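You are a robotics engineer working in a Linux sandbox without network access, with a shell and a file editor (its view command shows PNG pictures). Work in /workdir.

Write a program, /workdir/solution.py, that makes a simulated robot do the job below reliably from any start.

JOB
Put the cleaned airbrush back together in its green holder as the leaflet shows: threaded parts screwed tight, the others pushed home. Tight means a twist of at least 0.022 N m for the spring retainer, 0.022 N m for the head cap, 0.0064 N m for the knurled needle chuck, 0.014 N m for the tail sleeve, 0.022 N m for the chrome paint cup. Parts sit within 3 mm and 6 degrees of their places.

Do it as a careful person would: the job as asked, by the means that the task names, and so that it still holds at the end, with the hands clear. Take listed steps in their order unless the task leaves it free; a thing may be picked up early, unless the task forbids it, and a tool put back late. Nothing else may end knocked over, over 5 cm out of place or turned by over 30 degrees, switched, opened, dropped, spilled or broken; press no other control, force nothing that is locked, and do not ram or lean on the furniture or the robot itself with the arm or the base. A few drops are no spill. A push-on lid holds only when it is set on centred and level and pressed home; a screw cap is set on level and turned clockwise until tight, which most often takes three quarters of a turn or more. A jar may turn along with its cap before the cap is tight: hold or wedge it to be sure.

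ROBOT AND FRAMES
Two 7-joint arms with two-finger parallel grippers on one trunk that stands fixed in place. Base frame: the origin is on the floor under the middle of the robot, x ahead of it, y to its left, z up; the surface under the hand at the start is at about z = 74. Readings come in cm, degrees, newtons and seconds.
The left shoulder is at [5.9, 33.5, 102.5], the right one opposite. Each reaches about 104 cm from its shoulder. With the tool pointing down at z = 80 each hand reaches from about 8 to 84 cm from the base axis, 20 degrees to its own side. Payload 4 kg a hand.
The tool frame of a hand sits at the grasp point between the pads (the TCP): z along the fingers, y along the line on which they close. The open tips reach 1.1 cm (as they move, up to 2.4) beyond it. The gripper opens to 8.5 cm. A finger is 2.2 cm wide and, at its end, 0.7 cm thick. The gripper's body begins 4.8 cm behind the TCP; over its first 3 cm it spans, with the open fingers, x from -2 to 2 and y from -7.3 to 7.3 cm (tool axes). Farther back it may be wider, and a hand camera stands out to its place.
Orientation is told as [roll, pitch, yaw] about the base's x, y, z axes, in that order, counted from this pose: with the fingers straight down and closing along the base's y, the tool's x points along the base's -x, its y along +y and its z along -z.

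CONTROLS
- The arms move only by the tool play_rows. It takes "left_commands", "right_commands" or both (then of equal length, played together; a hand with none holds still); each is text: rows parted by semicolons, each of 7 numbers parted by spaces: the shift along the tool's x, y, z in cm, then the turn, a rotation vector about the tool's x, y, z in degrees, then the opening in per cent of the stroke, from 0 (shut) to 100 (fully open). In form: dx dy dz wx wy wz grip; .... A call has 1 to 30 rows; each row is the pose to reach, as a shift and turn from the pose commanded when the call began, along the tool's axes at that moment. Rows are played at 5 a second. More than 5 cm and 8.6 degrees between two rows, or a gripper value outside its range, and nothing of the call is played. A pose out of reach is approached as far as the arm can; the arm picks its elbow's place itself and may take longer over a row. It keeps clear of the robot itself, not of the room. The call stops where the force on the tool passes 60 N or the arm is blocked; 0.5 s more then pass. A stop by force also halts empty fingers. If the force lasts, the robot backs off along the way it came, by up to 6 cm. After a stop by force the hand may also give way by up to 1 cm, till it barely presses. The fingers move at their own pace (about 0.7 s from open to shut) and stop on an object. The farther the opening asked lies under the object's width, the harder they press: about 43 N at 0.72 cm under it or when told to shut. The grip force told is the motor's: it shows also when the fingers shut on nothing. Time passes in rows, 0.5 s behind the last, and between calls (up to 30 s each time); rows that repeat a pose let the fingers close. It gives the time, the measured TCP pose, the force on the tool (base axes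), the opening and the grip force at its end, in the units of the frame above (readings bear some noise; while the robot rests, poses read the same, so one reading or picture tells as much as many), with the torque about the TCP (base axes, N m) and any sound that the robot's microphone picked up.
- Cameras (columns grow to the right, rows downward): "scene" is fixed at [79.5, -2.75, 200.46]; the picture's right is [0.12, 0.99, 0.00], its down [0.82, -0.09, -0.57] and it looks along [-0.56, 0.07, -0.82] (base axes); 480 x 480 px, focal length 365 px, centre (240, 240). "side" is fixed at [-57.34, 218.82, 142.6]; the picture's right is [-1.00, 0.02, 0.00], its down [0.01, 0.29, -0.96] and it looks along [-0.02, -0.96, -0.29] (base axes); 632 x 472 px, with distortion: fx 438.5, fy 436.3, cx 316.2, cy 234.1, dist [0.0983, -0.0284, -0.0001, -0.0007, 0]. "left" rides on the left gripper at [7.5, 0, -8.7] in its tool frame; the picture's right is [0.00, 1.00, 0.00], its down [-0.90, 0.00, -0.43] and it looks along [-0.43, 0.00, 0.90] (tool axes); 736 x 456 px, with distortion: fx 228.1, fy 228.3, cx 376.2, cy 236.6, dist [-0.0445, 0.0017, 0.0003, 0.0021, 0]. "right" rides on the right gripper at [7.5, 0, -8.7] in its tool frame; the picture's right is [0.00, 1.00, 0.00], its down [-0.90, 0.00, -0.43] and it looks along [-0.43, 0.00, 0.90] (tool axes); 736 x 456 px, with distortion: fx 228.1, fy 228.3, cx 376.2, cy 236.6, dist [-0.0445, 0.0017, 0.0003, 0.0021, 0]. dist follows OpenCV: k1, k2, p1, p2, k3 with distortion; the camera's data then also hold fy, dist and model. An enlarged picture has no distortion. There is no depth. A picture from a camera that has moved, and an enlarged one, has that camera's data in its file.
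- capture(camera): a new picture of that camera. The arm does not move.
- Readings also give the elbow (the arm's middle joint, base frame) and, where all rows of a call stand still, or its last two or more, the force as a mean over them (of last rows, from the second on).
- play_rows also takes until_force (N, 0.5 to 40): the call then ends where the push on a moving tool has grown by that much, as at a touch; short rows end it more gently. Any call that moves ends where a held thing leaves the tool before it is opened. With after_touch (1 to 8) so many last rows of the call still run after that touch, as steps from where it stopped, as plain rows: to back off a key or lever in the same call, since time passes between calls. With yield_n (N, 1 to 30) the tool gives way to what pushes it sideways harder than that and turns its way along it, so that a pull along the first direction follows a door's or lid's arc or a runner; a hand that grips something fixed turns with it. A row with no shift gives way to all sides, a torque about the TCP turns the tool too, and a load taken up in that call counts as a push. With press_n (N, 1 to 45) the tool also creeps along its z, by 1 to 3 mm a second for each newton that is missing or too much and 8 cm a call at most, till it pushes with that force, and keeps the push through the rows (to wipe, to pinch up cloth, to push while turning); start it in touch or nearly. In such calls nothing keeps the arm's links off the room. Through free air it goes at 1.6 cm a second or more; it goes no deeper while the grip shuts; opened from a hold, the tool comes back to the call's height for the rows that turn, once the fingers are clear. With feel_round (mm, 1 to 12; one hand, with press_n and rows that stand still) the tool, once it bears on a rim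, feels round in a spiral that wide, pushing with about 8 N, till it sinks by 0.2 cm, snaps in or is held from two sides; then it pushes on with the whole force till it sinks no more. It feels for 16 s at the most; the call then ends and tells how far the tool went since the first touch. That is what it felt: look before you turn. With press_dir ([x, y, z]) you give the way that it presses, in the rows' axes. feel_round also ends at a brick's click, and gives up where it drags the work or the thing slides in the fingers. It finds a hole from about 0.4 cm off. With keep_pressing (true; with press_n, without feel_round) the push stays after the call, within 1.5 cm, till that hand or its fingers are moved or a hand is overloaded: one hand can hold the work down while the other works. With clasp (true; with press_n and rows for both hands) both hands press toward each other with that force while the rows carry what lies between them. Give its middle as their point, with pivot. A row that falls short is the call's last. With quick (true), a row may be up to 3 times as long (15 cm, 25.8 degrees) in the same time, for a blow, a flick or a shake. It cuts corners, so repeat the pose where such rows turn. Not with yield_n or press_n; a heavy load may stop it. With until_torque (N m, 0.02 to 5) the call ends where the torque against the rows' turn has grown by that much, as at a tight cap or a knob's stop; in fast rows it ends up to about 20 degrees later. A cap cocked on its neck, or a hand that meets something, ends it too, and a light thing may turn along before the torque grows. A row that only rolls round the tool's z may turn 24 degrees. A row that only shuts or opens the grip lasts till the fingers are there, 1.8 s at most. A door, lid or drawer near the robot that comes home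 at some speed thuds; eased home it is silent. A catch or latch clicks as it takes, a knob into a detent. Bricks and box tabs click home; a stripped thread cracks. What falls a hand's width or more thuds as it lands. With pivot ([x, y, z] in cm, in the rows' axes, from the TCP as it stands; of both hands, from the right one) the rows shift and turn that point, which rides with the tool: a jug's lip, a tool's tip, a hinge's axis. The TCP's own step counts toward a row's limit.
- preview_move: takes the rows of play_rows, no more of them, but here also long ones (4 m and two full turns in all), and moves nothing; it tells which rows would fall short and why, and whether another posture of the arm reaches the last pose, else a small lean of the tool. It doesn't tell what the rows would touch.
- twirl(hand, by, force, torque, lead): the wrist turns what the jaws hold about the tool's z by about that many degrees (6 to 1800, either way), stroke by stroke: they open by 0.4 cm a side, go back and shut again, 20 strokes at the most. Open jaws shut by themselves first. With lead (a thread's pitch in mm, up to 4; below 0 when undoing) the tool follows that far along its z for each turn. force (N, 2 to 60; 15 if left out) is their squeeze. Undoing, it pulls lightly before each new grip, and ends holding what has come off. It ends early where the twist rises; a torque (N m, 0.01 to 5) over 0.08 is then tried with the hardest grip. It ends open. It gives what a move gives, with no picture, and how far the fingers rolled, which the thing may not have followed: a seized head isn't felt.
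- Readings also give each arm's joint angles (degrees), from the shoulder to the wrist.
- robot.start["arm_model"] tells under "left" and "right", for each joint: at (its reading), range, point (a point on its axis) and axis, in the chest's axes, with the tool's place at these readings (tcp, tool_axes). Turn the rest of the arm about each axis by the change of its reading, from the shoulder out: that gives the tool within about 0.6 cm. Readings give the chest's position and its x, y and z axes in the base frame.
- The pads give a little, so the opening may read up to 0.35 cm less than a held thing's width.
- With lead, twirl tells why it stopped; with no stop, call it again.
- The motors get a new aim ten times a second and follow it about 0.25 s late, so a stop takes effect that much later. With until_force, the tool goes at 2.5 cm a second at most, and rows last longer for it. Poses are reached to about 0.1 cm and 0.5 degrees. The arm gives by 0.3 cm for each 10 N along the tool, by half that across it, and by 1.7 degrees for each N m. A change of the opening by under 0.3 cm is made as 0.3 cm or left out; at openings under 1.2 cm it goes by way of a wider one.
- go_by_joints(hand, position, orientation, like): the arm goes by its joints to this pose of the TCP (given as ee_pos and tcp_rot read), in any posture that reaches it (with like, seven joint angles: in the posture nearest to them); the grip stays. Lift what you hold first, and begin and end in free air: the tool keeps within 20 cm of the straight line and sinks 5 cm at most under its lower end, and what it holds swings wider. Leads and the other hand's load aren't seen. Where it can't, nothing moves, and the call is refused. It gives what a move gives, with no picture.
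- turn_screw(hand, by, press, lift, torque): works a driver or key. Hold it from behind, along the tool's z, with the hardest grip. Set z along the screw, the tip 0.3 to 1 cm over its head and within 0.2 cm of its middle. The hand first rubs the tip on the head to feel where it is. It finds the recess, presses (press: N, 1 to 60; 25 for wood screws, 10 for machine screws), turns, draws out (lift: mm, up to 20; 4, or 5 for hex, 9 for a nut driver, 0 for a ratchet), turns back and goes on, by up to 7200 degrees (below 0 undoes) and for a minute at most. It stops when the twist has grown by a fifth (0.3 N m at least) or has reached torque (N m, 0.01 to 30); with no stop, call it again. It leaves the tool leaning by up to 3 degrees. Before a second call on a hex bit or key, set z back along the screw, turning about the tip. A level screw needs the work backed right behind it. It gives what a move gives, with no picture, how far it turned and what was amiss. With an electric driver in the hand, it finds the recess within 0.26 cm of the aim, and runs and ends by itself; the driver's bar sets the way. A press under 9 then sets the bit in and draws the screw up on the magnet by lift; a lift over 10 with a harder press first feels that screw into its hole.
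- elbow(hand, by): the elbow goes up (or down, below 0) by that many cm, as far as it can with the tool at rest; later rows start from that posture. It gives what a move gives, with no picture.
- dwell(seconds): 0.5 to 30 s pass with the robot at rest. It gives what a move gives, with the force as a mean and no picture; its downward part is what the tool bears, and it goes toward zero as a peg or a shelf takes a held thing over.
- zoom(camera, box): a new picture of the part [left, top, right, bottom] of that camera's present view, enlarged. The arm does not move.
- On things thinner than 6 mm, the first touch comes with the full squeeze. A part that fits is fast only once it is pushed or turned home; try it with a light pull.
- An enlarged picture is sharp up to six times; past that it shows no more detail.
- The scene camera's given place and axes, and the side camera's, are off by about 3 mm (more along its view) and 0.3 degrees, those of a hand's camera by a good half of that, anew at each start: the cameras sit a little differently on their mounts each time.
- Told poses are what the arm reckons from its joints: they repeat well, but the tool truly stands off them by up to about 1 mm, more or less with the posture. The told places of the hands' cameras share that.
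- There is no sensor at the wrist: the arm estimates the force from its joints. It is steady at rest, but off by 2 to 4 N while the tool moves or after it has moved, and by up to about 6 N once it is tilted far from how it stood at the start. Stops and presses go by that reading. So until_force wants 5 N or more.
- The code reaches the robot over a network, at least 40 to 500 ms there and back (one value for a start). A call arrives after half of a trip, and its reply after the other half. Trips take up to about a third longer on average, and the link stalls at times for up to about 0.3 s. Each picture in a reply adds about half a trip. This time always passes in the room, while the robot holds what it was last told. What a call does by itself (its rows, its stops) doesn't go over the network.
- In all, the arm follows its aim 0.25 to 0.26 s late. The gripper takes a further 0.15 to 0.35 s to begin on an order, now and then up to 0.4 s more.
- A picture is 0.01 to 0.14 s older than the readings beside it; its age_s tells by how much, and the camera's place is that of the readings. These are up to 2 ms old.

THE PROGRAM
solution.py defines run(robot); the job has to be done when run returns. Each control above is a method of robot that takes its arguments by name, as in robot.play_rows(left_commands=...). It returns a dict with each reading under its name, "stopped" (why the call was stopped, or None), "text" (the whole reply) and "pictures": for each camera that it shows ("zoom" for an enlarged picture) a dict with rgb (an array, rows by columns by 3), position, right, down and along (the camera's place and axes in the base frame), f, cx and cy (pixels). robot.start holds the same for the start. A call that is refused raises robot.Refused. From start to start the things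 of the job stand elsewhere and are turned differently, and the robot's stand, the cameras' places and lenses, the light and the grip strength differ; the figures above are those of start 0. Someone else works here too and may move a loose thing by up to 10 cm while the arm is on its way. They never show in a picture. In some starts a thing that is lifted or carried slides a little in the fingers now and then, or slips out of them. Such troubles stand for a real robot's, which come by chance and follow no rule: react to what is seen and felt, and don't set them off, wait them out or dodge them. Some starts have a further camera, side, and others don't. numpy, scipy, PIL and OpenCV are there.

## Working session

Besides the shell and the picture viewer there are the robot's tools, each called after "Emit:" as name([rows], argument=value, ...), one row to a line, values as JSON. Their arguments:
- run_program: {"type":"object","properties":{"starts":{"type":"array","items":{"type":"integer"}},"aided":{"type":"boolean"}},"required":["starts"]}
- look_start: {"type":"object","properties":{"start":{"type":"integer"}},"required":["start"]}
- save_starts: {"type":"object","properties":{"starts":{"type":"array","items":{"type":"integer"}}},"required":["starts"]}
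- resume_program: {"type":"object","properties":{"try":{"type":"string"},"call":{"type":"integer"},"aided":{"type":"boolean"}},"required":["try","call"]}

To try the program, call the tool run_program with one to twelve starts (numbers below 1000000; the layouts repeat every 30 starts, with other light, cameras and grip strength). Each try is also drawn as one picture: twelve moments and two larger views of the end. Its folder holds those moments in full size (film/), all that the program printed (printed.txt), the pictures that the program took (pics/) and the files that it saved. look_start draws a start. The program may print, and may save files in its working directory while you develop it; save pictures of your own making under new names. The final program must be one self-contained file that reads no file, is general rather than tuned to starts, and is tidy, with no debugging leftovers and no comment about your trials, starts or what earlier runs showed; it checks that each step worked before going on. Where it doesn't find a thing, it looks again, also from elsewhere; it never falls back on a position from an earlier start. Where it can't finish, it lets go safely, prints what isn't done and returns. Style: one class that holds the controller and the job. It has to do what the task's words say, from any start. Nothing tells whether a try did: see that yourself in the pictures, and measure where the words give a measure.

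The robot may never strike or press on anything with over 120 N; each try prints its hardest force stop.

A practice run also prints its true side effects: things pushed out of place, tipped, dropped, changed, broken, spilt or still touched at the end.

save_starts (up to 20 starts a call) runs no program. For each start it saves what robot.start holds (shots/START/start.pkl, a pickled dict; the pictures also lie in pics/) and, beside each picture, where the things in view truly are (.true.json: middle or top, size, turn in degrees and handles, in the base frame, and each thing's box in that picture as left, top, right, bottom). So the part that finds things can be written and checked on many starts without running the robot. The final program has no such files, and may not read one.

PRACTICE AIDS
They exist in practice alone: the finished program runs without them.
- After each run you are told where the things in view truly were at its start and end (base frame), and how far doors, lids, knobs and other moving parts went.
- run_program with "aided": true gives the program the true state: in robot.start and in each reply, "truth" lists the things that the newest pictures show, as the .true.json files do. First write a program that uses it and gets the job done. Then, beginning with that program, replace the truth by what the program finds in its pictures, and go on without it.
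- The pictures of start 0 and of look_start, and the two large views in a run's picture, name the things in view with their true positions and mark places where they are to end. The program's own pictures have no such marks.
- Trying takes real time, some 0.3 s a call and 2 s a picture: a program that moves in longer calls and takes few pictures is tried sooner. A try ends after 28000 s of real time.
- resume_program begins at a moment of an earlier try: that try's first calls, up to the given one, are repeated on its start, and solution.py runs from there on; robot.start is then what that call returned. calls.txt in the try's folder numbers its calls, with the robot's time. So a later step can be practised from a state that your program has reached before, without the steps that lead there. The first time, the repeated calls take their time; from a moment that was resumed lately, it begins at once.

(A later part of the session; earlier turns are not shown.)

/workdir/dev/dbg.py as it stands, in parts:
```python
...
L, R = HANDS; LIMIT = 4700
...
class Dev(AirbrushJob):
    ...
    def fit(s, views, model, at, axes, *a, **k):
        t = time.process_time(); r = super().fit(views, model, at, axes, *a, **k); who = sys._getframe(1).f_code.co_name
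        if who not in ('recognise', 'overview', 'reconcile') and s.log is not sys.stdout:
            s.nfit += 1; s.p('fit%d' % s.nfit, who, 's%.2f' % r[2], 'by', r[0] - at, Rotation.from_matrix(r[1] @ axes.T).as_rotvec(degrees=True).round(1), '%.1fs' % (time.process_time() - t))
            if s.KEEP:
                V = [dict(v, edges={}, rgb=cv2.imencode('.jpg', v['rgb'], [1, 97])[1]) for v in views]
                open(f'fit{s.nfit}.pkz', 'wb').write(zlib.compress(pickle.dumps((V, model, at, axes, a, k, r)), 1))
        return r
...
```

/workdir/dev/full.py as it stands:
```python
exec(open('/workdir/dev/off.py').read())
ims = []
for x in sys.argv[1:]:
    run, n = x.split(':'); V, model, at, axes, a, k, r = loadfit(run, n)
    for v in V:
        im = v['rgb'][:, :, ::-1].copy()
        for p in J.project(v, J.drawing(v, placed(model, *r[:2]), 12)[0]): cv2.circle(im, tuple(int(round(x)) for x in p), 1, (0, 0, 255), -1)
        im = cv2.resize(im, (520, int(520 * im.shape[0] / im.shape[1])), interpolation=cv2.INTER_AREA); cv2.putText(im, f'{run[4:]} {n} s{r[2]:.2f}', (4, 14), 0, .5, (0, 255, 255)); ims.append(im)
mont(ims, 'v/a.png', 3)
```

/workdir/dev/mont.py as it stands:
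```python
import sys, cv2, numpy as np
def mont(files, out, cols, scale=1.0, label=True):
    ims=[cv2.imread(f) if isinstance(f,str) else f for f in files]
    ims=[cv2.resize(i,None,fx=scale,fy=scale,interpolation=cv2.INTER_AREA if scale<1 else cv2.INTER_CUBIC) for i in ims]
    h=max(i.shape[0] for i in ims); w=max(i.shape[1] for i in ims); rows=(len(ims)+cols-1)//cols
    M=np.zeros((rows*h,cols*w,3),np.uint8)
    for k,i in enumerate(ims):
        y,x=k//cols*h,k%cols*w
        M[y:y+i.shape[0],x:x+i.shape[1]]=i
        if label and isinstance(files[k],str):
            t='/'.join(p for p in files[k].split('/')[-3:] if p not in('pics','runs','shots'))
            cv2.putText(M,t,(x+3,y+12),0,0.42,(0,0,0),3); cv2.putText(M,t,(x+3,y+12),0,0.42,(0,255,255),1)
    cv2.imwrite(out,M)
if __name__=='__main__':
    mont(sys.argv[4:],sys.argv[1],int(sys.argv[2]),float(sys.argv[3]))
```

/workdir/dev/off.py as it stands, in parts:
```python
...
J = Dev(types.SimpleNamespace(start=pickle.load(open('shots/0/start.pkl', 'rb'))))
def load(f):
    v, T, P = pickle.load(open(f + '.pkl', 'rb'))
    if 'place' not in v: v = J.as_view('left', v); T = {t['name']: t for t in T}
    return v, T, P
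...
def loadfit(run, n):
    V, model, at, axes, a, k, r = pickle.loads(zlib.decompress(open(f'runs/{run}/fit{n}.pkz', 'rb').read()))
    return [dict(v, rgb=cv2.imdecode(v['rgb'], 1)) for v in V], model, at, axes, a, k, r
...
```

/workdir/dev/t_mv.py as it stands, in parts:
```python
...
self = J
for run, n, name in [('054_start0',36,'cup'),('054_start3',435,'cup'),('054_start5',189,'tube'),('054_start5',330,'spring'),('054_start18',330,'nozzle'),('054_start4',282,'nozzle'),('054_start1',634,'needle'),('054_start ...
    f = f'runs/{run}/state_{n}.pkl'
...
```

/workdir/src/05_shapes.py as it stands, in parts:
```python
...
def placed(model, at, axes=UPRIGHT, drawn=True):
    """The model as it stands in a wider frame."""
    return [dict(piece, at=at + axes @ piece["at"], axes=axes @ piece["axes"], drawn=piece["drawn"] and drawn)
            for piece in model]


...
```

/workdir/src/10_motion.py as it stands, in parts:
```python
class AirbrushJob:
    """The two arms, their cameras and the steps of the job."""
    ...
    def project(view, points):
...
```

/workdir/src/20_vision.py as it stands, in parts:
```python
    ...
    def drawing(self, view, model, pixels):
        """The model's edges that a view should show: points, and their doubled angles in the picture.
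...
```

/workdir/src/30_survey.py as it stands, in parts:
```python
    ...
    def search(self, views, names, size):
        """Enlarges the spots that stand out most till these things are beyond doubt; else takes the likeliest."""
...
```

View /workdir/v/a.png

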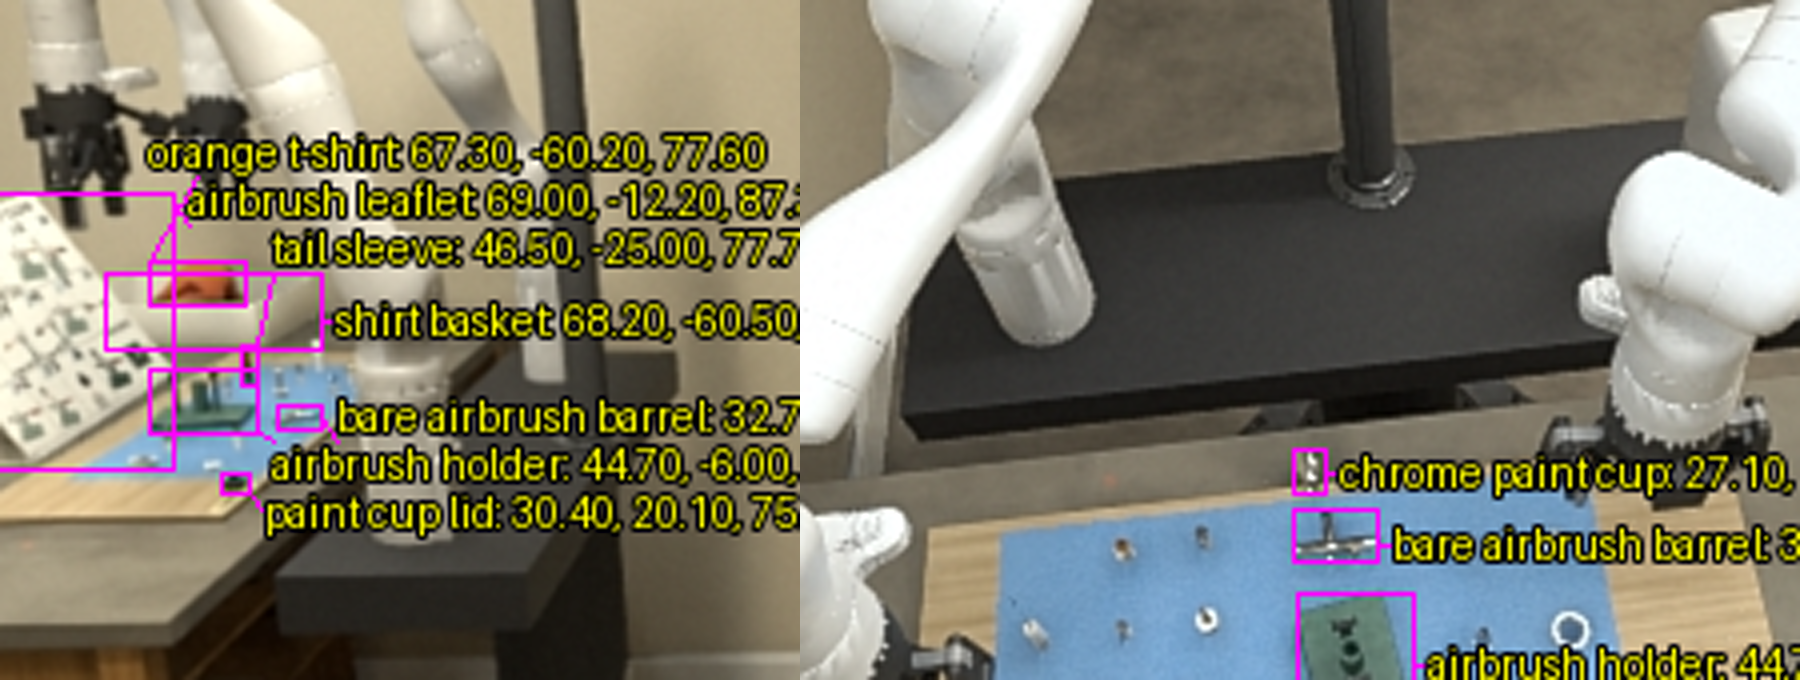

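```bash
cd /workdir; sed -n '/fit_part tube/,$p' runs/056_start18/log.txt | grep -v "recognise\|set_up\|move_holder\|== state\|take \|pick_up" | cut -c1-190 | sed 's/^ *//' | awk 'NR<=62 || NR>=96' | head -130
```

```text
#281 fit_part tube
#285 grasp right tube
#293 locate tube
#293 fit32 locate s0.76 by [ 0.06 -0.01 -0.02] [0. 0. 0.] 0.3s
#293 -> [ 54.4  -11.01  77.08] t0.0 h0.0 true [54.4, -11.0, 77.1] y-90 t0
#297 locate tube
#297 fit33 locate s0.74 by [-0.01 -0.02  0.  ] [0. 0. 0.] 0.1s
#297 -> [ 54.39 -11.04  77.08] t0.0 h0.0 true [54.4, -11.0, 77.1] y-90 t0
#300 squeeze right tube 0.46
#301 -> r [54.41, -11.06, 80.52] F [-0.7  2.   1.9] w 0.43 36 [0.0, 0.0, -135.1] [  50.   52.   47.   88.  138.  -59. -127.]
#303 steady_barrel left
#311 locate holder
#311 fit34 locate s0.55 by [ 0.11 -0.55  0.07] [-0.   0.  -0.2] 3.5s
#311 -> [45.2   9.09 78.57] t0.0 h86.0 true [45.2, 9.2, 78.5] y-94 t0
#315 locate holder
#315 fit35 locate s0.55 by [-0.    0.04  0.  ] [0. 0. 0.] 0.5s
#315 -> [45.2   9.13 78.57] t0.0 h86.0 true [45.2, 9.2, 78.5] y-94 t0
#321 squeeze left barrel 1.3
#322 -> l [45.24, 9.68, 83.91] F [-1.2 -0.5 -1. ] w 1.3 39 [0.0, 0.0, 86.1] [ 64.  43.  54. 103. 138. -56. -79.]
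#322 line_up right tube
#327 sight right tube
#333 fit36 sight s0.44 by [ 0.27 -0.01  0.16] [0. 0. 0.] 0.8s
#334 fit37 agreeing s0.65 by [-0.05 -0.13 -0.05] [0. 0. 0.] 0.2s
#334 measure_held right
#334 fit38 measure_held s0.75 by [0.23 0.04 0.14] [0.  1.8 0. ] 0.8s
#334 fit39 measure_held s0.75 by [0.23 0.04 0.14] [0.  1.8 0. ] 1.9s
#334 -> in hand [0.23 0.04 5.78] [-0.03  0.   -1.  ] [44.82  2.08 82.17] t91.5 h265.1 true [44.8, 2.0, 82.2] y4 t92
#334 enter right tube
#336 slide_in right tube 0.3
#336 creep right tube 0.3 5
#341 -> push 0.8 short 0.27 [44.99  2.69 82.19] dF [-0.9 -0.8 -1. ] w 0.43
#341 push_home right tube 18
#341 creep right tube -0.28 9
#344 -> push 9.4 short -0.06 [45.11  3.01 82.14] dF [-2.8 -9.2 -0.8] w 0.43
#345 creep right tube -0.33999999999999997 12
#347 >> heard: snap
#349 -> push 13.1 short -0.33 [45.08  3.28 82.15] dF [ -6.2 -12.7  -0.6] w 0.43
#352 measure_short right tube
#352 sight right tube
#358 fit40 sight s0.53 by [-0.18  0.13 -0.  ] [0. 0. 0.] 0.8s
#359 fit41 agreeing s0.58 by [-0.04 -0.17 -0.07] [0. 0. 0.] 0.2s
#359 fit42 measure_short s0.69 by [ 0.05  0.4  -0.  ] [0. 0. 0.] 0.3s
#359 -> short 0.00 [45.12  6.65 82.24] t90.0 h266.1 true [45.1, 6.6, 82.1] y-4 t90 barrel [45.29  9.25 82.24] true [45.3, 9.7, 80.7] y166 t90
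#360 fit_part needle
#360 grasp right needle
#371 locate needle
#371 fit43 locate s0.29 by [-0.63  0.64  0.  ] [0. 0. 0.] 0.2s
#371 TROUBLE the needle is not where it was ['locate', 'give_up_place']
#371  l [45.24, 9.67, 83.93] F [0.3 0.4 1.3] w 1.3 39 [-0.1, -0.1, 86.1] [ 64.  44.  54. 103. 138. -56. -79.]
#371  r [54.31, -24.92, 91.2] F [-1.1  1.   0.6] w 1.58 0 [0.0, 0.0, 0.3] [ 41.  39.  53.  91. 147. -67.  19.]
#371 recover
#375 find needle
#381 -> needle s0.00 [42.96  4.57 74.07] t90.0 h353.2 true [55.4, -24.8, 80.8] y-89 t1
#383 -> needle s0.22 [ 50.38 -14.92  74.97] t90.0 h256.5 true [55.4, -24.8, 80.8] y-89 t1
#385 -> needle s0.79 [49.35  7.62 76.43] t90.0 h86.6 true [55.4, -24.8, 80.8] y-89 t1
#385 fit_part needle
#385 put_elsewhere needle
#385 TROUBLE no hand can move the needle ['put_elsewhere', 'carry', 'give_up_place']
#385  l [56.87, 17.5, 105.93] F [-1.8 -0.8 -0.1] w 2.38 0 [-0.2, 0.1, 0.1] [ 41.  36.  50.  63. 153. -92.   2.]
#385  r [56.86, -16.49, 105.93] F [ 1.   0.8 -0.6] w 1.58 0 [0.0, -0.1, 0.0] [ 43.  37.  52.  62. 152. -92.   1.]
#385 recover
#385 find needle
#445 fit49 agreeing s0.66 by [-0.06 -0.21 -0.04] [0. 0. 0.] 0.3s
#445 measure_held right
#445 fit50 measure_held s0.58 by [0.02 0.06 0.12] [-0.  -0.9 -0. ] 0.5s
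#445 fit51 measure_held s0.58 by [0.02 0.06 0.13] [ 0.  -0.9  0. ] 0.6s
#445 fit52 measure_held s0.57 by [ 0.01 -0.    0.  ] [0. 0. 0.] 0.3s
#445 -> in hand [0.02 0.06 2.82] [ 0.  0. -1.] [44.81  0.45 82.05] t90.1 h266.0 true [44.7, 0.3, 82.1] y176 t90
#445 enter right chuck
#450 slide_in right chuck 0.3
#450 creep right chuck 0.3 5
#455 -> push 0.8 short 0.25 [44.88  2.15 82.13] dF [-0.5 -0.8 -1.4] w 0.83
#455 screw_tight right chuck
#455 creep right chuck 0.0 4
#459 -> push 7.4 short 0.14 [44.96  2.26 82.11] dF [-1.9 -7.3  0.1] w 0.83
#462 >> strokes: 2
#464 >> strokes: 2
#466 >> strokes: 2
#468 >> strokes: 2
#470 >> strokes: 2
#472 >> strokes: 2
#474 >> strokes: 2
#476 >> strokes: 2
#478 >> strokes: 2
#480 >> strokes: 2
#482 >> strokes: 2
#484 >> strokes: 2
#486 >> strokes: 2
#488 >> fingers rolled: 27.0 | strokes: 2 | stopped: the twist at the wrist rose to the torque asked for
#490 >> fingers rolled: 2.0 | strokes: 2 | stopped: the twist at the wrist rose to the torque asked for
#490 SystemError('time is up')
```

```bash
cd /workdir; cat > dev/lg.sh <<'EOF'
#!/bin/bash
# usage: lg.sh run from to
awk -v a=$2 -v b=$3 '{n=$1; sub("#","",n); if (n+0>=a && n+0<=b) print}' /workdir/runs/$1/log.txt | grep -v "recognise\|set_up\|move_holder$\|== state\|take \|pick_up\| locate [a-z]*$\|strokes: 2$\| sight [lr]\|measure_held [lr]\| creep [lr]\|squeeze" | cut -c1-190 | sed 's/^ *//'
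EOF
chmod +x dev/lg.sh; dev/lg.sh 056_start5 160 213; echo; dev/lg.sh 056_start16 225 275;  python3 dev/full.py 056_start5:$(grep "#213 fit" runs/056_start5/log.txt | head -1 | sed 's/.*fit\([0-9]*\).*/\1/')  056_start5:$(grep "#345 fit" runs/056_start5/log.txt | head -1 | sed 's/.*fit\([0-9]*\).*/\1/')
```

```text
#162 fit_part retainer
#164 grasp right retainer
#172 fit19 locate s0.65 by [ 0.03 -0.06 -0.04] [0. 0. 0.] 0.3s
#172 -> [ 42.51 -25.06  76.81] t0.0 h0.0 true [42.5, -25.0, 76.9] y-90 t0
#176 fit20 locate s0.57 by [0.03 0.06 0.  ] [0. 0. 0.] 0.1s
#176 -> [ 42.53 -25.    76.81] t0.0 h0.0 true [42.5, -25.0, 76.9] y-90 t0
#183 -> r [42.54, -24.96, 79.09] F [ 0.5 -1.1  1.8] w 1.21 47 [0.2, -0.3, 45.1] [ 48.  42.  52. 121. 129. -43.  84.]
#185 steady_barrel left
#193 fit21 locate s0.56 by [ 0.05  0.1  -0.75] [-0.  -0.   0.4] 2.8s
#193 -> [40.31  2.61 77.79] t0.0 h86.4 true [40.3, 2.6, 78.5] y-94 t0
#197 fit22 locate s0.57 by [-0.03  0.02  0.  ] [0. 0. 0.] 0.4s
#197 -> [40.29  2.62 77.79] t0.0 h86.4 true [40.3, 2.6, 78.5] y-94 t0
#203 -> l [40.31, 3.13, 83.15] F [-2.   0.4 -0.3] w 1.29 48 [-0.3, 0.0, 86.5] [ 72.  42.  48. 104. 141. -52. -93.]
#203 line_up right retainer
#213 fit23 sight s0.11 by [-0.31 -0.17 -0.24] [0. 0. 0.] 0.6s
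#213 TROUBLE the seat of the retainer doesn't show ['sight']
#213  l [40.39, 3.08, 83.18] F [ 1.  -2.4  1.5] w 1.29 47 [-0.6, 0.1, 86.5] [ 72.  42.  48. 104. 141. -52. -93.]
#213  r [39.66, -7.24, 81.24] F [ 1.3 -3.  -0.1] w 1.21 47 [-89.2, 52.3, 177.1] [-15.  78.  -6. 119.  98. -81. -22.]
#213 recover

#226 >> fingers rolled: 0.0 | strokes: 0 | stopped: the jaws are shut, and hold nothing
#228 >> fingers rolled: 0.0 | strokes: 0 | stopped: the jaws are shut, and hold nothing
#230 >> fingers rolled: 0.0 | strokes: 0 | stopped: the jaws are shut, and hold nothing
#232 >> fingers rolled: 0.0 | strokes: 0 | stopped: the jaws are shut, and hold nothing
#234 >> fingers rolled: 0.0 | strokes: 0 | stopped: the jaws are shut, and hold nothing
#236 >> fingers rolled: 0.0 | strokes: 0 | stopped: the jaws are shut, and hold nothing
#238 >> fingers rolled: 0.0 | strokes: 0 | stopped: the jaws are shut, and hold nothing
#240 >> fingers rolled: 0.0 | strokes: 0 | stopped: the jaws are shut, and hold nothing
#242 >> fingers rolled: 0.0 | strokes: 0 | stopped: the jaws are shut, and hold nothing
#244 >> fingers rolled: 0.0 | strokes: 0 | stopped: the jaws are shut, and hold nothing
#246 >> fingers rolled: 0.0 | strokes: 0 | stopped: the jaws are shut, and hold nothing
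#248 >> fingers rolled: 0.0 | strokes: 0 | stopped: the jaws are shut, and hold nothing
#250 >> fingers rolled: 0.0 | strokes: 0 | stopped: the jaws are shut, and hold nothing
#252 >> fingers rolled: 0.0 | strokes: 0 | stopped: the jaws are shut, and hold nothing
#254 >> fingers rolled: 0.0 | strokes: 0 | stopped: the jaws are shut, and hold nothing
#256 >> fingers rolled: 0.0 | strokes: 0 | stopped: the jaws are shut, and hold nothing
#258 >> fingers rolled: 0.0 | strokes: 0 | stopped: the jaws are shut, and hold nothing
#260 >> fingers rolled: 0.0 | strokes: 0 | stopped: the jaws are shut, and hold nothing
#262 >> fingers rolled: 0.0 | strokes: 0 | stopped: the jaws are shut, and hold nothing
#264 >> fingers rolled: 0.0 | strokes: 0 | stopped: the jaws are shut, and hold nothing
#267 measure_short right retainer
#273 fit28 sight s0.81 by [-0.19  0.57 -0.15] [0. 0. 0.] 0.8s
#274 fit29 agreeing s0.67 by [ 0.03 -0.17 -0.02] [0. 0. 0.] 0.2s
#274 fit30 measure_short s0.14 by [0.04 0.39 0.03] [0. 0. 0.] 0.4s
#274 TROUBLE the retainer isn't on the barrel ['measure_short']
#274  l [29.1, -0.18, 83.87] F [1.3 1.1 1.4] w 1.27 38 [0.0, 0.0, 83.7] [  83.   34.   40.  112.  150.  -45. -109.]
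#274  r [28.29, -8.95, 82.29] F [ 0.8 -0.4  0.5] w 1.48 0 [-89.7, 60.0, 173.9] [-24.  87.  -4. 137. 100. -75.  12.]
#274 recover
```

View /workdir/v/a.png

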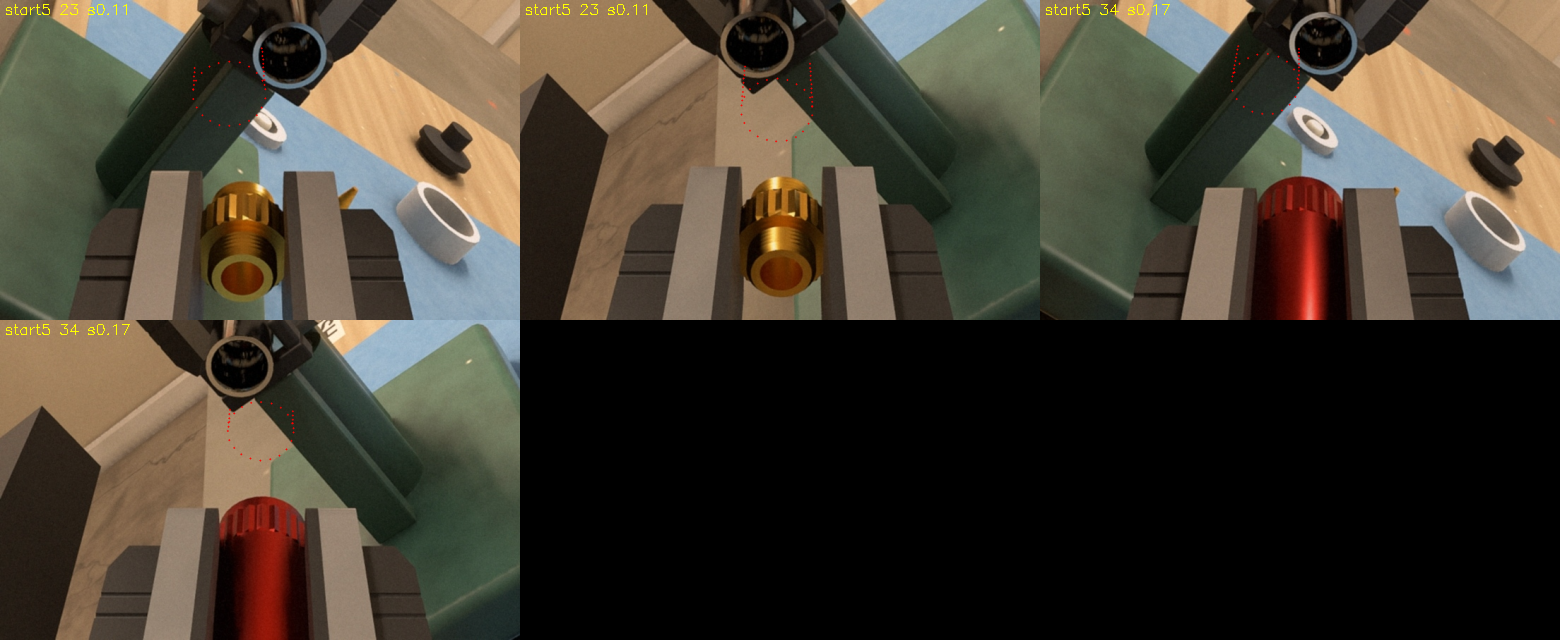

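```bash
cd /workdir; cat > /tmp/z1.py <<'EOF'
import re, glob, collections, numpy as np
T = collections.defaultdict(lambda: collections.defaultdict(list))
for f in sorted(glob.glob('runs/05[2-6]_start*/log.txt')):
    run, st = re.search(r'(\d+)_start(\d+)', f).groups(); hand = None; L = open(f).read().split('\n')
    for i, l in enumerate(L):
        m = re.search(r'(grasp|steady_barrel) (left|right)', l)
        if m: hand = m.group(2); first = True
        m = re.search(r' locate (\w+)$', l)
        if m and hand and first:
            first = False
            r = re.search(r'-> \[(.*?)\] .* true \[(.*?)\]', L[i + 2])
            if r and m.group(1) not in ('needle', 'barrel', 'cup', 'lid'):
                e = np.array(r.group(1).split(), float) - np.array(r.group(2).split(','), float)
                if abs(e).max() < 1.5: T[(int(st), hand[0], run)][m.group(1)].append(e)
for k in sorted(T):
    if k[2] in ('056', '054', '055'): print(k, '  '.join('%s %s' % (n[:4], ','.join('%.2f' % e[2] for e in v[:2])) for n, v in T[k].items()), '| xy', np.mean([e[:2] for v in T[k].values() for e in v], 0).round(2))
EOF
python3 /tmp/z1.py; python3 - <<'EOF'
import pickle, glob, numpy as np
np.set_printoptions(precision=2, suppress=True)
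for s in (0,1,2,3,4,5,7,10,12,13,16,18):
    f = sorted(glob.glob(f'/workdir/runs/056_start{s}/state_*.pkl'))[0]; m = pickle.load(open(f, 'rb'))['mount']; print(s, m['left'], m['right'])
EOF
```

```text
(0, 'l', '054') hold 0.02,0.00  nozz -0.10,0.02  cap -0.02 | xy [-0.08 -0.01]
(0, 'l', '055') hold 0.13,-0.07  nozz -0.11  cap 0.02  tube -0.07  spri -0.15 | xy [-0.09 -0.  ]
(0, 'l', '056') hold 0.01,-0.05  nozz -0.12 | xy [-0.11 -0.01]
(0, 'r', '054') hold 0.17,0.14  nozz 0.14 | xy [-0.02  0.03]
(0, 'r', '055') hold 0.14,0.14  tube 0.12,0.13  spri 0.01,-0.01 | xy [-0.04  0.03]
(0, 'r', '056') hold 0.13 | xy [0.  0.1]
(1, 'l', '054') hold 0.07,0.07  nozz -0.04 | xy [ 0.03 -0.02]
(1, 'l', '055') hold -0.01,0.02  nozz -0.08  tube -0.05 | xy [ 0.04 -0.02]
(1, 'l', '056') hold 0.03,0.04  nozz -0.08 | xy [0.02 0.01]
(1, 'r', '054') hold 0.02,0.04  tube 0.01  spri -0.11  reta -0.01  chuc 0.00 | xy [0.03 0.01]
(1, 'r', '055') hold 0.38,0.51  tube 0.40,0.09 | xy [ 0.05 -0.02]
(1, 'r', '056') hold 0.42,0.45  tube 0.35  chuc 0.37 | xy [0.01 0.02]
(2, 'l', '055') hold 0.53,0.54 | xy [ 0.01 -0.04]
(2, 'l', '056') hold 0.12,0.11 | xy [-0.   -0.05]
(2, 'r', '055') trig -0.02  tube -0.01  spri -0.13  reta 0.00 | xy [0.   0.03]
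(3, 'l', '054') hold 0.01  nozz -0.04  cap 0.11 | xy [ 0.02 -0.04]
(3, 'l', '055') hold 0.05  nozz 0.04  cap 0.13 | xy [ 0.02 -0.05]
(3, 'l', '056') hold 0.04  nozz -0.04 | xy [ 0.02 -0.05]
(3, 'r', '054') hold 0.09,0.10 | xy [ 0.   -0.01]
(3, 'r', '055') hold 0.07,0.09 | xy [ 0.   -0.03]
(3, 'r', '056') hold 0.04,0.05 | xy [-0.03 -0.07]
(4, 'l', '054') hold 0.11  nozz 0.03  cap 0.17 | xy [-0.01  0.14]
(4, 'l', '055') hold 0.12  nozz 0.04  cap 0.15 | xy [-0.01  0.12]
(4, 'l', '056') hold 0.23  nozz 0.17 | xy [-0.03  0.16]
(4, 'r', '054') hold 0.08,0.04 | xy [0.14 0.05]
(4, 'r', '055') hold 0.27,0.23  chuc 0.27  tail 0.28 | xy [ 0.12 -0.01]
(4, 'r', '056') hold 0.58 | xy [ 0.11 -0.02]
(5, 'l', '054') hold -0.12,-0.06 | xy [-0.01  0.06]
(5, 'l', '055') hold -0.38,-0.43 | xy [0.   0.03]
(5, 'l', '056') hold -0.69,-0.68 | xy [0.03 0.04]
(5, 'r', '054') hold -0.05  tube -0.05  spri -0.19  reta -0.04,0.03  chuc -0.05  tail 0.02,0.02 | xy [ 0.02 -0.1 ]
(5, 'r', '055') hold 0.04 | xy [-0.03 -0.09]
(5, 'r', '056') reta -0.09  tail -0.04 | xy [ 0.02 -0.08]
(7, 'l', '055') hold 0.08  nozz -0.03  cap 0.09 | xy [-0.03  0.04]
(7, 'l', '056') hold 0.11  nozz -0.05  cap 0.13 | xy [-0.    0.04]
(7, 'r', '055') hold 0.09,0.05 | xy [0.32 0.12]
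(7, 'r', '056') hold 0.08,0.04 | xy [0.29 0.11]
(10, 'l', '054') hold 0.07  nozz 0.00  cap 0.10,0.12 | xy [-0.07  0.03]
(10, 'l', '055') hold 0.05  nozz -0.03,-0.02  cap 0.05 | xy [-0.05  0.01]
(10, 'l', '056') hold 0.13  nozz -0.03 | xy [-0.05  0.  ]
(10, 'r', '054') hold -0.07,-0.07 | xy [-0.01  0.09]
(10, 'r', '055') hold 0.03,0.11  nozz 0.02 | xy [0.06 0.07]
(10, 'r', '056') hold -0.02,0.07 | xy [0.07 0.04]
(12, 'l', '054') hold 0.11,0.08  nozz -0.02  cap 0.10 | xy [0.03 0.  ]
(12, 'l', '056') hold 0.38,0.39  nozz 0.35  cap 0.35 | xy [0.02 0.01]
(12, 'r', '054') hold 0.18,0.20 | xy [-0.08 -0.02]
(12, 'r', '056') hold 0.14,0.18 | xy [-0.07  0.02]
(13, 'l', '054') nozz 0.02  hold 0.05 | xy [0.01 0.02]
(13, 'l', '055') nozz -0.06  hold 0.04,0.05 | xy [ 0.04 -0.03]
(13, 'l', '056') nozz -0.04  hold 0.09,0.10 | xy [ 0.01 -0.01]
(13, 'r', '054') hold 0.09,0.12  tube 0.12  spri 0.00  reta 0.05 | xy [ 0.01 -0.04]
(13, 'r', '055') hold 0.02,0.05  tube -0.01 | xy [ 0.01 -0.07]
(13, 'r', '056') hold 0.05,0.09  tube 0.10  chuc 0.05 | xy [-0.03 -0.04]
(16, 'l', '054') hold 0.02,0.02 | xy [0.01 0.  ]
(16, 'l', '055') hold 0.00,0.05  trig -0.06 | xy [ 0.02 -0.01]
(16, 'l', '056') hold -0.04,-0.01  tail -0.07 | xy [0.03 0.02]
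(16, 'r', '054') hold 0.15  tube 0.13  spri 0.01  reta 0.14  chuc 0.09,0.08  tail 0.12,0.14 | xy [-0.06 -0.03]
(16, 'r', '055') hold 0.27  tube 0.28  spri 0.16  reta 0.25 | xy [-0.04 -0.02]
(16, 'r', '056') hold 0.01  reta 0.08  tail 0.11,0.04 | xy [-0.07  0.03]
(18, 'l', '054') hold -0.07,-0.16  nozz -0.32 | xy [-0.11 -0.1 ]
(18, 'l', '055') hold 0.11,0.10  nozz 0.02  cap 0.13 | xy [-0.02 -0.08]
(18, 'l', '056') hold 0.07,0.05  nozz -0.01 | xy [-0.04 -0.08]
(18, 'r', '054') hold -0.02 | xy [0.02 0.08]
(18, 'r', '055') hold -0.09,-0.08  reta -0.04  chuc -0.06 | xy [0.03 0.01]
(18, 'r', '056') hold 0.00  tube -0.02  chuc -0.04 | xy [0.03 0.  ]
0 [-0.01 -0.1   0.    0.   -0.04 -0.03] [-0.17 -0.22 -0.12  0.   -0.22  0.11]
1 [-0.08 -0.16 -0.12 -0.   -0.04 -0.05] [-0.09  0.1  -0.09 -0.    0.24 -0.4 ]
2 [-0.12  0.03  0.19 -0.    0.2  -0.21] [ 0.04 -0.   -0.17  0.    0.06 -0.54]
3 [ 0.28  0.01 -0.35  0.    0.   -0.1 ] [ 0.22  0.02  0.04  0.    0.13 -0.19]
4 [ 0.   -0.05  0.01  0.    0.33 -0.39] [ 0.11  0.17 -0.08  0.    0.18 -0.25]
5 [-0.16 -0.24 -0.01 -0.    0.18 -0.18] [ 0.09 -0.18 -0.13  0.   -0.09 -0.07]
7 [-0.01  0.05 -0.18 -0.   -0.   -0.19] [ 0.07 -0.09 -0.07 -0.   -0.09 -0.09]
10 [-0.11 -0.05  0.02 -0.   -0.02  0.04] [ 0.01 -0.18  0.03 -0.    0.17 -0.07]
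12 [ 0.03  0.24  0.09  0.    0.35 -0.61] [-0.02  0.07 -0.09 -0.    0.08 -0.07]
13 [ 0.07  0.13 -0.16 -0.    0.06 -0.03] [-0.1   0.05  0.04  0.   -0.05 -0.04]
16 [ 0.17  0.21 -0.35  0.   -0.12  0.16] [-0.19  0.16  0.11 -0.    0.26  0.07]
18 [-0.17  0.01  0.12 -0.   -0.08 -0.12] [-0.    0.13  0.02 -0.   -0.   -0.23]
```

```bash
cd /workdir; for r in 054_start5 055_start5 056_start5 054_start1 056_start1 054_start4 056_start4 054_start12 056_start12; do echo $r; grep calibrate runs/$r/log.txt | cut -c1-100; done; python3 - <<'EOF'
exec(open('/workdir/dev/off.py').read())
ims = []
for run, n in (('054_start5', 1), ('056_start5', 1), ('054_start1', 2), ('056_start1', 2), ('054_start4', 2), ('056_start4', 2)):
    V, model, at, axes, a, k, r = loadfit(run, n); v = V[0]
    im = cv2.resize(v['rgb'][:, :, ::-1], None, fx=1, fy=1).copy()
    for p in J.project(v, J.drawing(v, placed(model, *r[:2]), 12)[0]): cv2.circle(im, tuple(int(round(x)) for x in p), 1, (0, 0, 255), -1)
    cv2.putText(im, f'{run[:]} {n} s{r[2]:.2f}', (4, 14), 0, .5, (0, 255, 255)); ims.append(im)
mont(ims, 'v/a.png', 2)
EOF
```

```text
054_start5
  #15 fit1 calibrate s1.03 by [ 0.24  0.1  -0.47] [-0.  0.  0.] 0.8s
  #18 fit2 calibrate s1.03 by [ 0.18 -0.08 -0.01] [ 0.1  0.  -0.1] 0.6s
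055_start5
  #15 fit1 calibrate s0.78 by [ 0.24  0.13 -0.18] [-0.  -0.   0.1] 0.6s
  #18 fit2 calibrate s1.03 by [ 0.18 -0.08 -0.04] [ 0.1 -0.  -0.1] 0.6s
056_start5
  #15 fit1 calibrate s0.69 by [0.22 0.11 0.09] [-0.1  0.  -0.2] 0.5s
  #18 fit2 calibrate s1.03 by [ 0.22 -0.08 -0.04] [ 0.1 -0.  -0. ] 0.5s
054_start1
  #15 fit1 calibrate s1.04 by [ 0.18  0.1  -0.02] [-0.  0. -0.] 0.8s
  #18 fit2 calibrate s0.77 by [-0.05  0.02 -0.11] [-0.1  0.  -1.1] 0.6s
  #21 fit3 calibrate s1.04 by [-0.06  0.06  0.28] [-0.1  0.   0. ] 0.7s
056_start1
  #15 fit1 calibrate s1.04 by [ 0.2   0.08 -0.04] [ 0.1 -0.  -0. ] 0.5s
  #18 fit2 calibrate s0.77 by [-0.05  0.02 -0.13] [-0.   0.  -0.5] 0.4s
054_start4
  #15 fit1 calibrate s0.93 by [-0.   -0.1   0.23] [-0.2 -0.  -0.3] 0.7s
  #18 fit2 calibrate s0.93 by [-0.12 -0.2   0.33] [-0.  -0.  -0.2] 0.6s
056_start4
  #15 fit1 calibrate s0.74 by [ 0.01 -0.09 -0.12] [-0.1  0.  -0.9] 0.5s
  #18 fit2 calibrate s0.80 by [ 0.04 -0.09  0.03] [-0.1  0.  -0.5] 0.5s
  #21 fit3 calibrate s0.80 by [-0.12 -0.17  0.17] [-0.1 -0.  -1.1] 0.5s
  #24 fit4 calibrate s0.71 by [-0.12 -0.16 -0.14] [-0.1 -0.  -0.3] 0.5s
054_start12
  #15 fit1 calibrate s0.93 by [-0.2  -0.12  0.17] [ 0.1  0.  -0.2] 0.7s
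  #18 fit2 calibrate s1.03 by [-0.02  0.02 -0.12] [-0.  -0.  -0.1] 0.6s
056_start12
  #15 fit1 calibrate s0.86 by [-0.25 -0.12 -0.02] [-0.1 -0.  -0.7] 0.5s
  #18 fit2 calibrate s1.03 by [-0.02 -0.   -0.11] [-0.  -0.  -0.1] 0.4s
```

View /workdir/v/a.png

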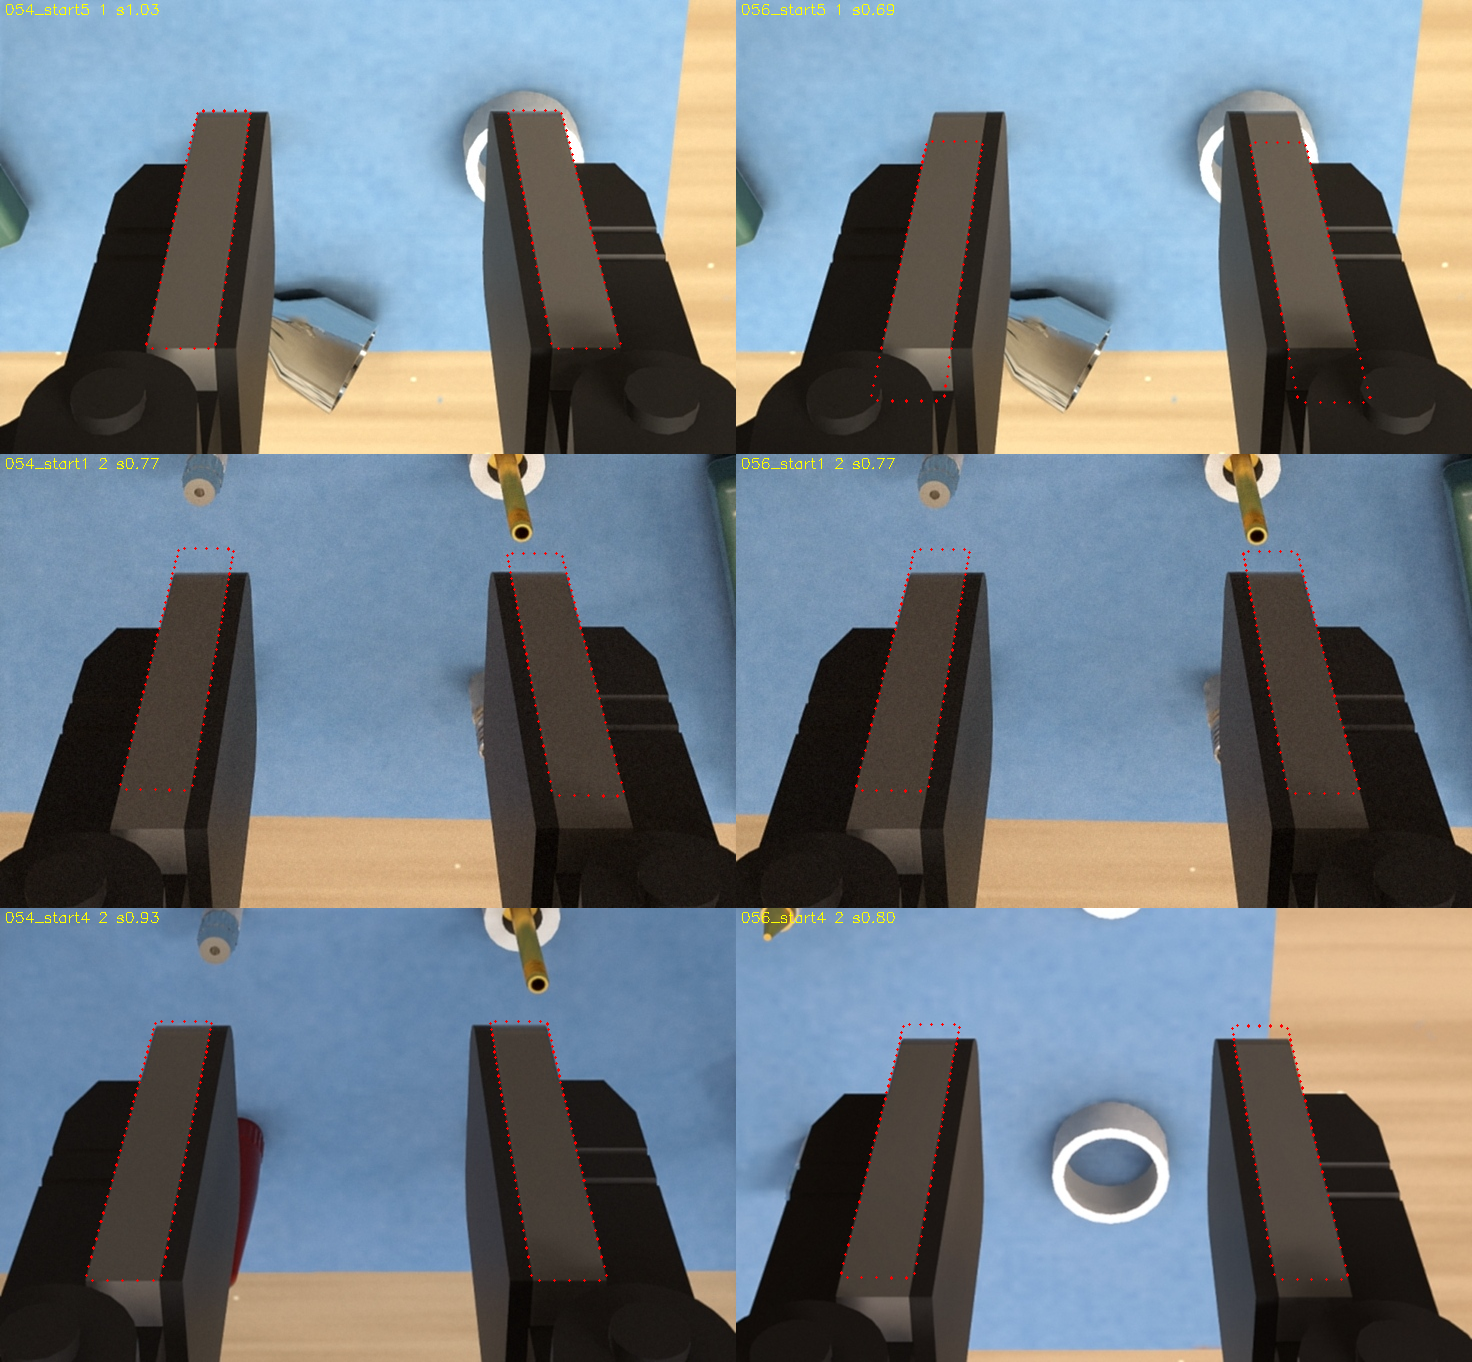

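```bash
cd /workdir; cat > /tmp/k1.py <<'EOF'
exec(open('/workdir/dev/off.py').read())
import re
rows = []
for f in sorted(glob.glob('runs/05[456]_start*/log.txt')):
    run = f.split('/')[1]
    for n in re.findall(r'fit(\d+) calibrate', open(f).read()):
        V, model, at, axes, a, k, r = loadfit(run, n); v = V[0]; x, y, z = axes.T; t = time.process_time()
        at2, seen, score = AirbrushJob.fit(J, V, model, at, axes, [0.6 * x, 0.6 * y, 0.8 * z], [0.3 * x, 0.3 * z])
        rows.append((int(run.split('start')[1]), v['hand'], run[:3], '%.2f->%.2f' % (r[2], score), (at2 - at) @ axes, Rotation.from_matrix(axes.T @ seen).as_rotvec(degrees=True).round(1), round(time.process_time() - t, 1)))
for r in sorted(rows, key=lambda r: r[:3]): print(*r)
EOF
python3 /tmp/k1.py
```

```text
0 left 054 1.03->0.71 [-0.47  0.11  0.48] [ 0.   0.  -2.8] 0.5
0 left 055 1.03->1.03 [-0.1  -0.01 -0.01] [-0.   0.   0.1] 0.5
0 left 056 1.02->1.02 [-0.09  0.01 -0.04] [-0.  0.  0.] 0.5
0 right 054 1.05->0.38 [ 0.03  0.3  -0.45] [-0.4 -0.  -0.8] 0.6
0 right 055 1.05->0.73 [-0.62  0.32  0.41] [-0.2  0.  -0.4] 0.5
0 right 056 1.05->0.72 [-0.64  0.33  0.45] [-0.2  0.  -0.4] 0.6
1 left 054 1.04->1.04 [-0.18  0.1   0.02] [0. 0. 0.] 0.6
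1 left 055 0.90->0.69 [-0.57  0.21  0.5 ] [ 0.  -0.  -0.1] 0.6
1 left 056 1.04->0.69 [-0.57  0.18  0.47] [-0.1  0.  -0. ] 0.6
1 right 054 0.77->0.50 [-0.77 -0.04  0.85] [ 0.2 -0.   5.4] 0.5
1 right 054 1.04->1.04 [ 0.06  0.06 -0.28] [ 0.1  0.  -0. ] 0.6
1 right 055 0.77->0.69 [-0.3   0.12  0.33] [ 0.1  0.  -0.5] 0.6
1 right 056 0.77->0.50 [-0.77 -0.05  0.85] [0.1 0.  5.2] 0.6
2 left 055 0.79->1.04 [ 0.15  0.06 -0.31] [0.  0.  0.1] 0.6
2 left 056 0.89->0.66 [-0.27  0.2   0.42] [ 0.1 -0.  -2.8] 0.6
2 right 055 1.01->0.72 [-0.44  0.01  0.14] [-0.2  0.  -0.2] 0.5
2 right 056 0.77->0.73 [-0.44  0.01  0.27] [-0.2  0.  -0.5] 0.5
3 left 054 1.04->1.04 [-0.13 -0.29  0.28] [-0.  -0.   0.1] 0.6
3 left 055 1.04->1.04 [-0.12 -0.28  0.3 ] [-0.1 -0.   0.1] 0.6
3 left 056 0.87->1.04 [-0.11 -0.28  0.31] [-0.  -0.   0.1] 0.6
3 left 056 1.06->1.06 [-0.14 -0.29  0.32] [-0.  -0.   0.1] 0.6
3 right 054 1.00->0.69 [-0.27 -0.18  0.51] [ 0.1 -0.   0.1] 0.5
3 right 055 1.00->0.50 [-0.77 -0.28  0.97] [-0.  -0.   0.2] 0.5
3 right 056 1.00->0.48 [-0.8  -0.29  0.96] [ 0.  -0.   0.2] 0.5
4 left 054 0.93->0.90 [ 0.01 -0.09 -0.27] [ 0.2  0.  -0.8] 0.6
4 left 055 0.89->0.50 [-0.88 -0.12  0.73] [ 0.2 -0.   0.3] 0.5
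4 left 055 0.79->0.71 [-0.39  0.    0.32] [ 0.1 -0.  -0.1] 0.6
4 left 055 0.94->0.49 [-0.85 -0.08  0.75] [0.2 0.  0.3] 0.5
4 left 056 0.74->0.50 [-0.86 -0.09  1.08] [ 0.1 -0.   0.1] 0.5
4 left 056 0.80->0.71 [-0.41  0.01  0.33] [ 0.2 -0.  -0.2] 0.5
4 right 054 0.93->0.93 [ 0.12 -0.2  -0.33] [0.  0.  0.2] 0.6
4 right 055 0.80->0.93 [ 0.16 -0.16 -0.34] [ 0.1 -0.   0.3] 0.6
4 right 056 0.80->0.72 [-0.23 -0.07  0.18] [ 0.1  0.  -0.3] 0.6
4 right 056 0.71->0.71 [-0.23 -0.07  0.16] [ 0.1  0.  -0.3] 0.6
5 left 054 1.03->0.27 [ 0.27 -0.1  -0.7 ] [-0.  -0.   7.2] 0.6
5 left 055 0.78->0.19 [ 0.22  0.27 -0.83] [ 1.  -0.  -2.2] 0.6
5 left 056 0.69->0.69 [-0.6   0.34  0.69] [ 0.1 -0.  -8.5] 0.5
5 right 054 1.03->0.72 [-0.55 -0.    0.44] [-0.2 -0.   0.1] 0.5
5 right 055 1.03->0.72 [-0.55  0.    0.47] [-0.2  0.   0. ] 0.5
5 right 056 1.03->0.72 [-0.6   0.    0.47] [-0.1  0.  -0.1] 0.5
7 left 055 0.99->0.99 [-0.04 -0.02  0.16] [-0.  -0.   0.3] 0.5
7 left 056 1.00->1.00 [-0.03 -0.    0.19] [-0.1  0.   0.2] 0.5
7 right 055 1.05->0.70 [-0.51  0.02  0.67] [-0.2  0.  -0.4] 0.6
7 right 056 1.05->1.05 [-0.11 -0.06  0.03] [-0.1 -0.   0. ] 0.5
10 left 054 1.06->0.67 [-0.43  0.22  0.56] [-0.  -0.  -0.3] 0.5
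10 left 055 1.06->0.67 [-0.43  0.21  0.55] [-0.1 -0.  -0.4] 0.6
10 left 056 1.06->0.66 [-0.42  0.22  0.57] [ 0.  -0.  -0.4] 0.6
10 right 054 0.73->0.73 [-0.51  0.03  0.32] [ 0.  -0.  -0.1] 0.5
10 right 055 1.04->1.04 [-0.12 -0.1  -0.12] [ 0.1 -0.   0.1] 0.6
10 right 056 1.04->0.73 [-0.53  0.04  0.32] [ 0.1 -0.  -0. ] 0.5
12 left 054 0.93->0.67 [-0.17  0.01  0.56] [ 0.  0. -3.] 0.5
12 left 055 0.93->1.03 [ 0.21 -0.13 -0.19] [-0.  -0.   0.2] 0.6
12 left 055 0.91->1.05 [ 0.24 -0.13 -0.19] [-0.  -0.   0.2] 0.6
12 left 055 1.04->1.03 [ 0.18 -0.13 -0.19] [-0.  -0.   0.2] 0.6
12 left 056 0.86->0.68 [-0.11 -0.03  0.44] [ 0.1 -0.  -0.1] 0.6
12 right 054 1.03->1.02 [0.01 0.02 0.12] [0.  0.  0.1] 0.5
12 right 055 1.03->1.03 [-0.    0.01  0.12] [0.1 0.  0. ] 0.5
12 right 056 1.03->1.03 [ 0.02 -0.    0.11] [ 0.1 -0.   0.1] 0.5
13 left 054 1.03->0.72 [-0.29  0.01  0.64] [ 0.   0.  -0.1] 0.5
13 left 055 1.03->0.74 [-0.33  0.03  0.72] [ 0.   0.  -2.2] 0.5
13 left 056 1.03->0.72 [-0.31  0.01  0.64] [ 0.   0.  -0.1] 0.6
13 right 054 1.06->0.70 [-0.29  0.17  0.59] [-0.   0.  -0.2] 0.5
13 right 055 1.06->0.70 [-0.32  0.19  0.59] [-0.1  0.  -0.2] 0.5
13 right 056 1.06->0.38 [ 0.31  0.16 -0.44] [-0.1 -0.  -0.6] 0.6
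16 left 054 1.02->0.52 [ 0.8   0.18 -0.92] [-0.   0.  -0.6] 0.6
16 left 055 1.02->0.53 [ 0.8   0.17 -0.95] [-0.1 -0.   0. ] 0.6
16 left 056 1.02->0.52 [ 0.8   0.16 -0.95] [-0.  -0.   0.2] 0.6
16 right 054 1.05->1.03 [ 0.22  0.15 -0.02] [ 0.2 -0.   0.1] 0.6
16 right 055 0.93->1.04 [ 0.23  0.15 -0.01] [0.2 0.  0.1] 0.6
16 right 055 0.84->1.03 [ 0.21  0.17 -0.01] [ 0.2 -0.   0.1] 0.5
16 right 056 1.05->1.04 [ 0.19  0.14 -0.02] [0.3 0.  0.1] 0.6
18 left 054 0.70->1.00 [ 0.04  0.16 -0.1 ] [-0.1  0.   0.1] 0.6
18 left 055 1.00->1.00 [ 0.06  0.18 -0.1 ] [-0.2 -0.   0. ] 0.7
18 left 056 1.00->1.00 [ 0.06  0.18 -0.11] [-0.1  0.   0.1] 0.6
18 right 054 1.04->0.67 [-0.22  0.08  0.65] [-0.1  0.  -0.1] 0.5
18 right 055 1.04->0.67 [-0.27  0.07  0.68] [ 0.  -0.  -0.2] 0.5
18 right 056 1.04->1.04 [ 0.13 -0.01  0.03] [-0.1  0.   0.2] 0.6
```

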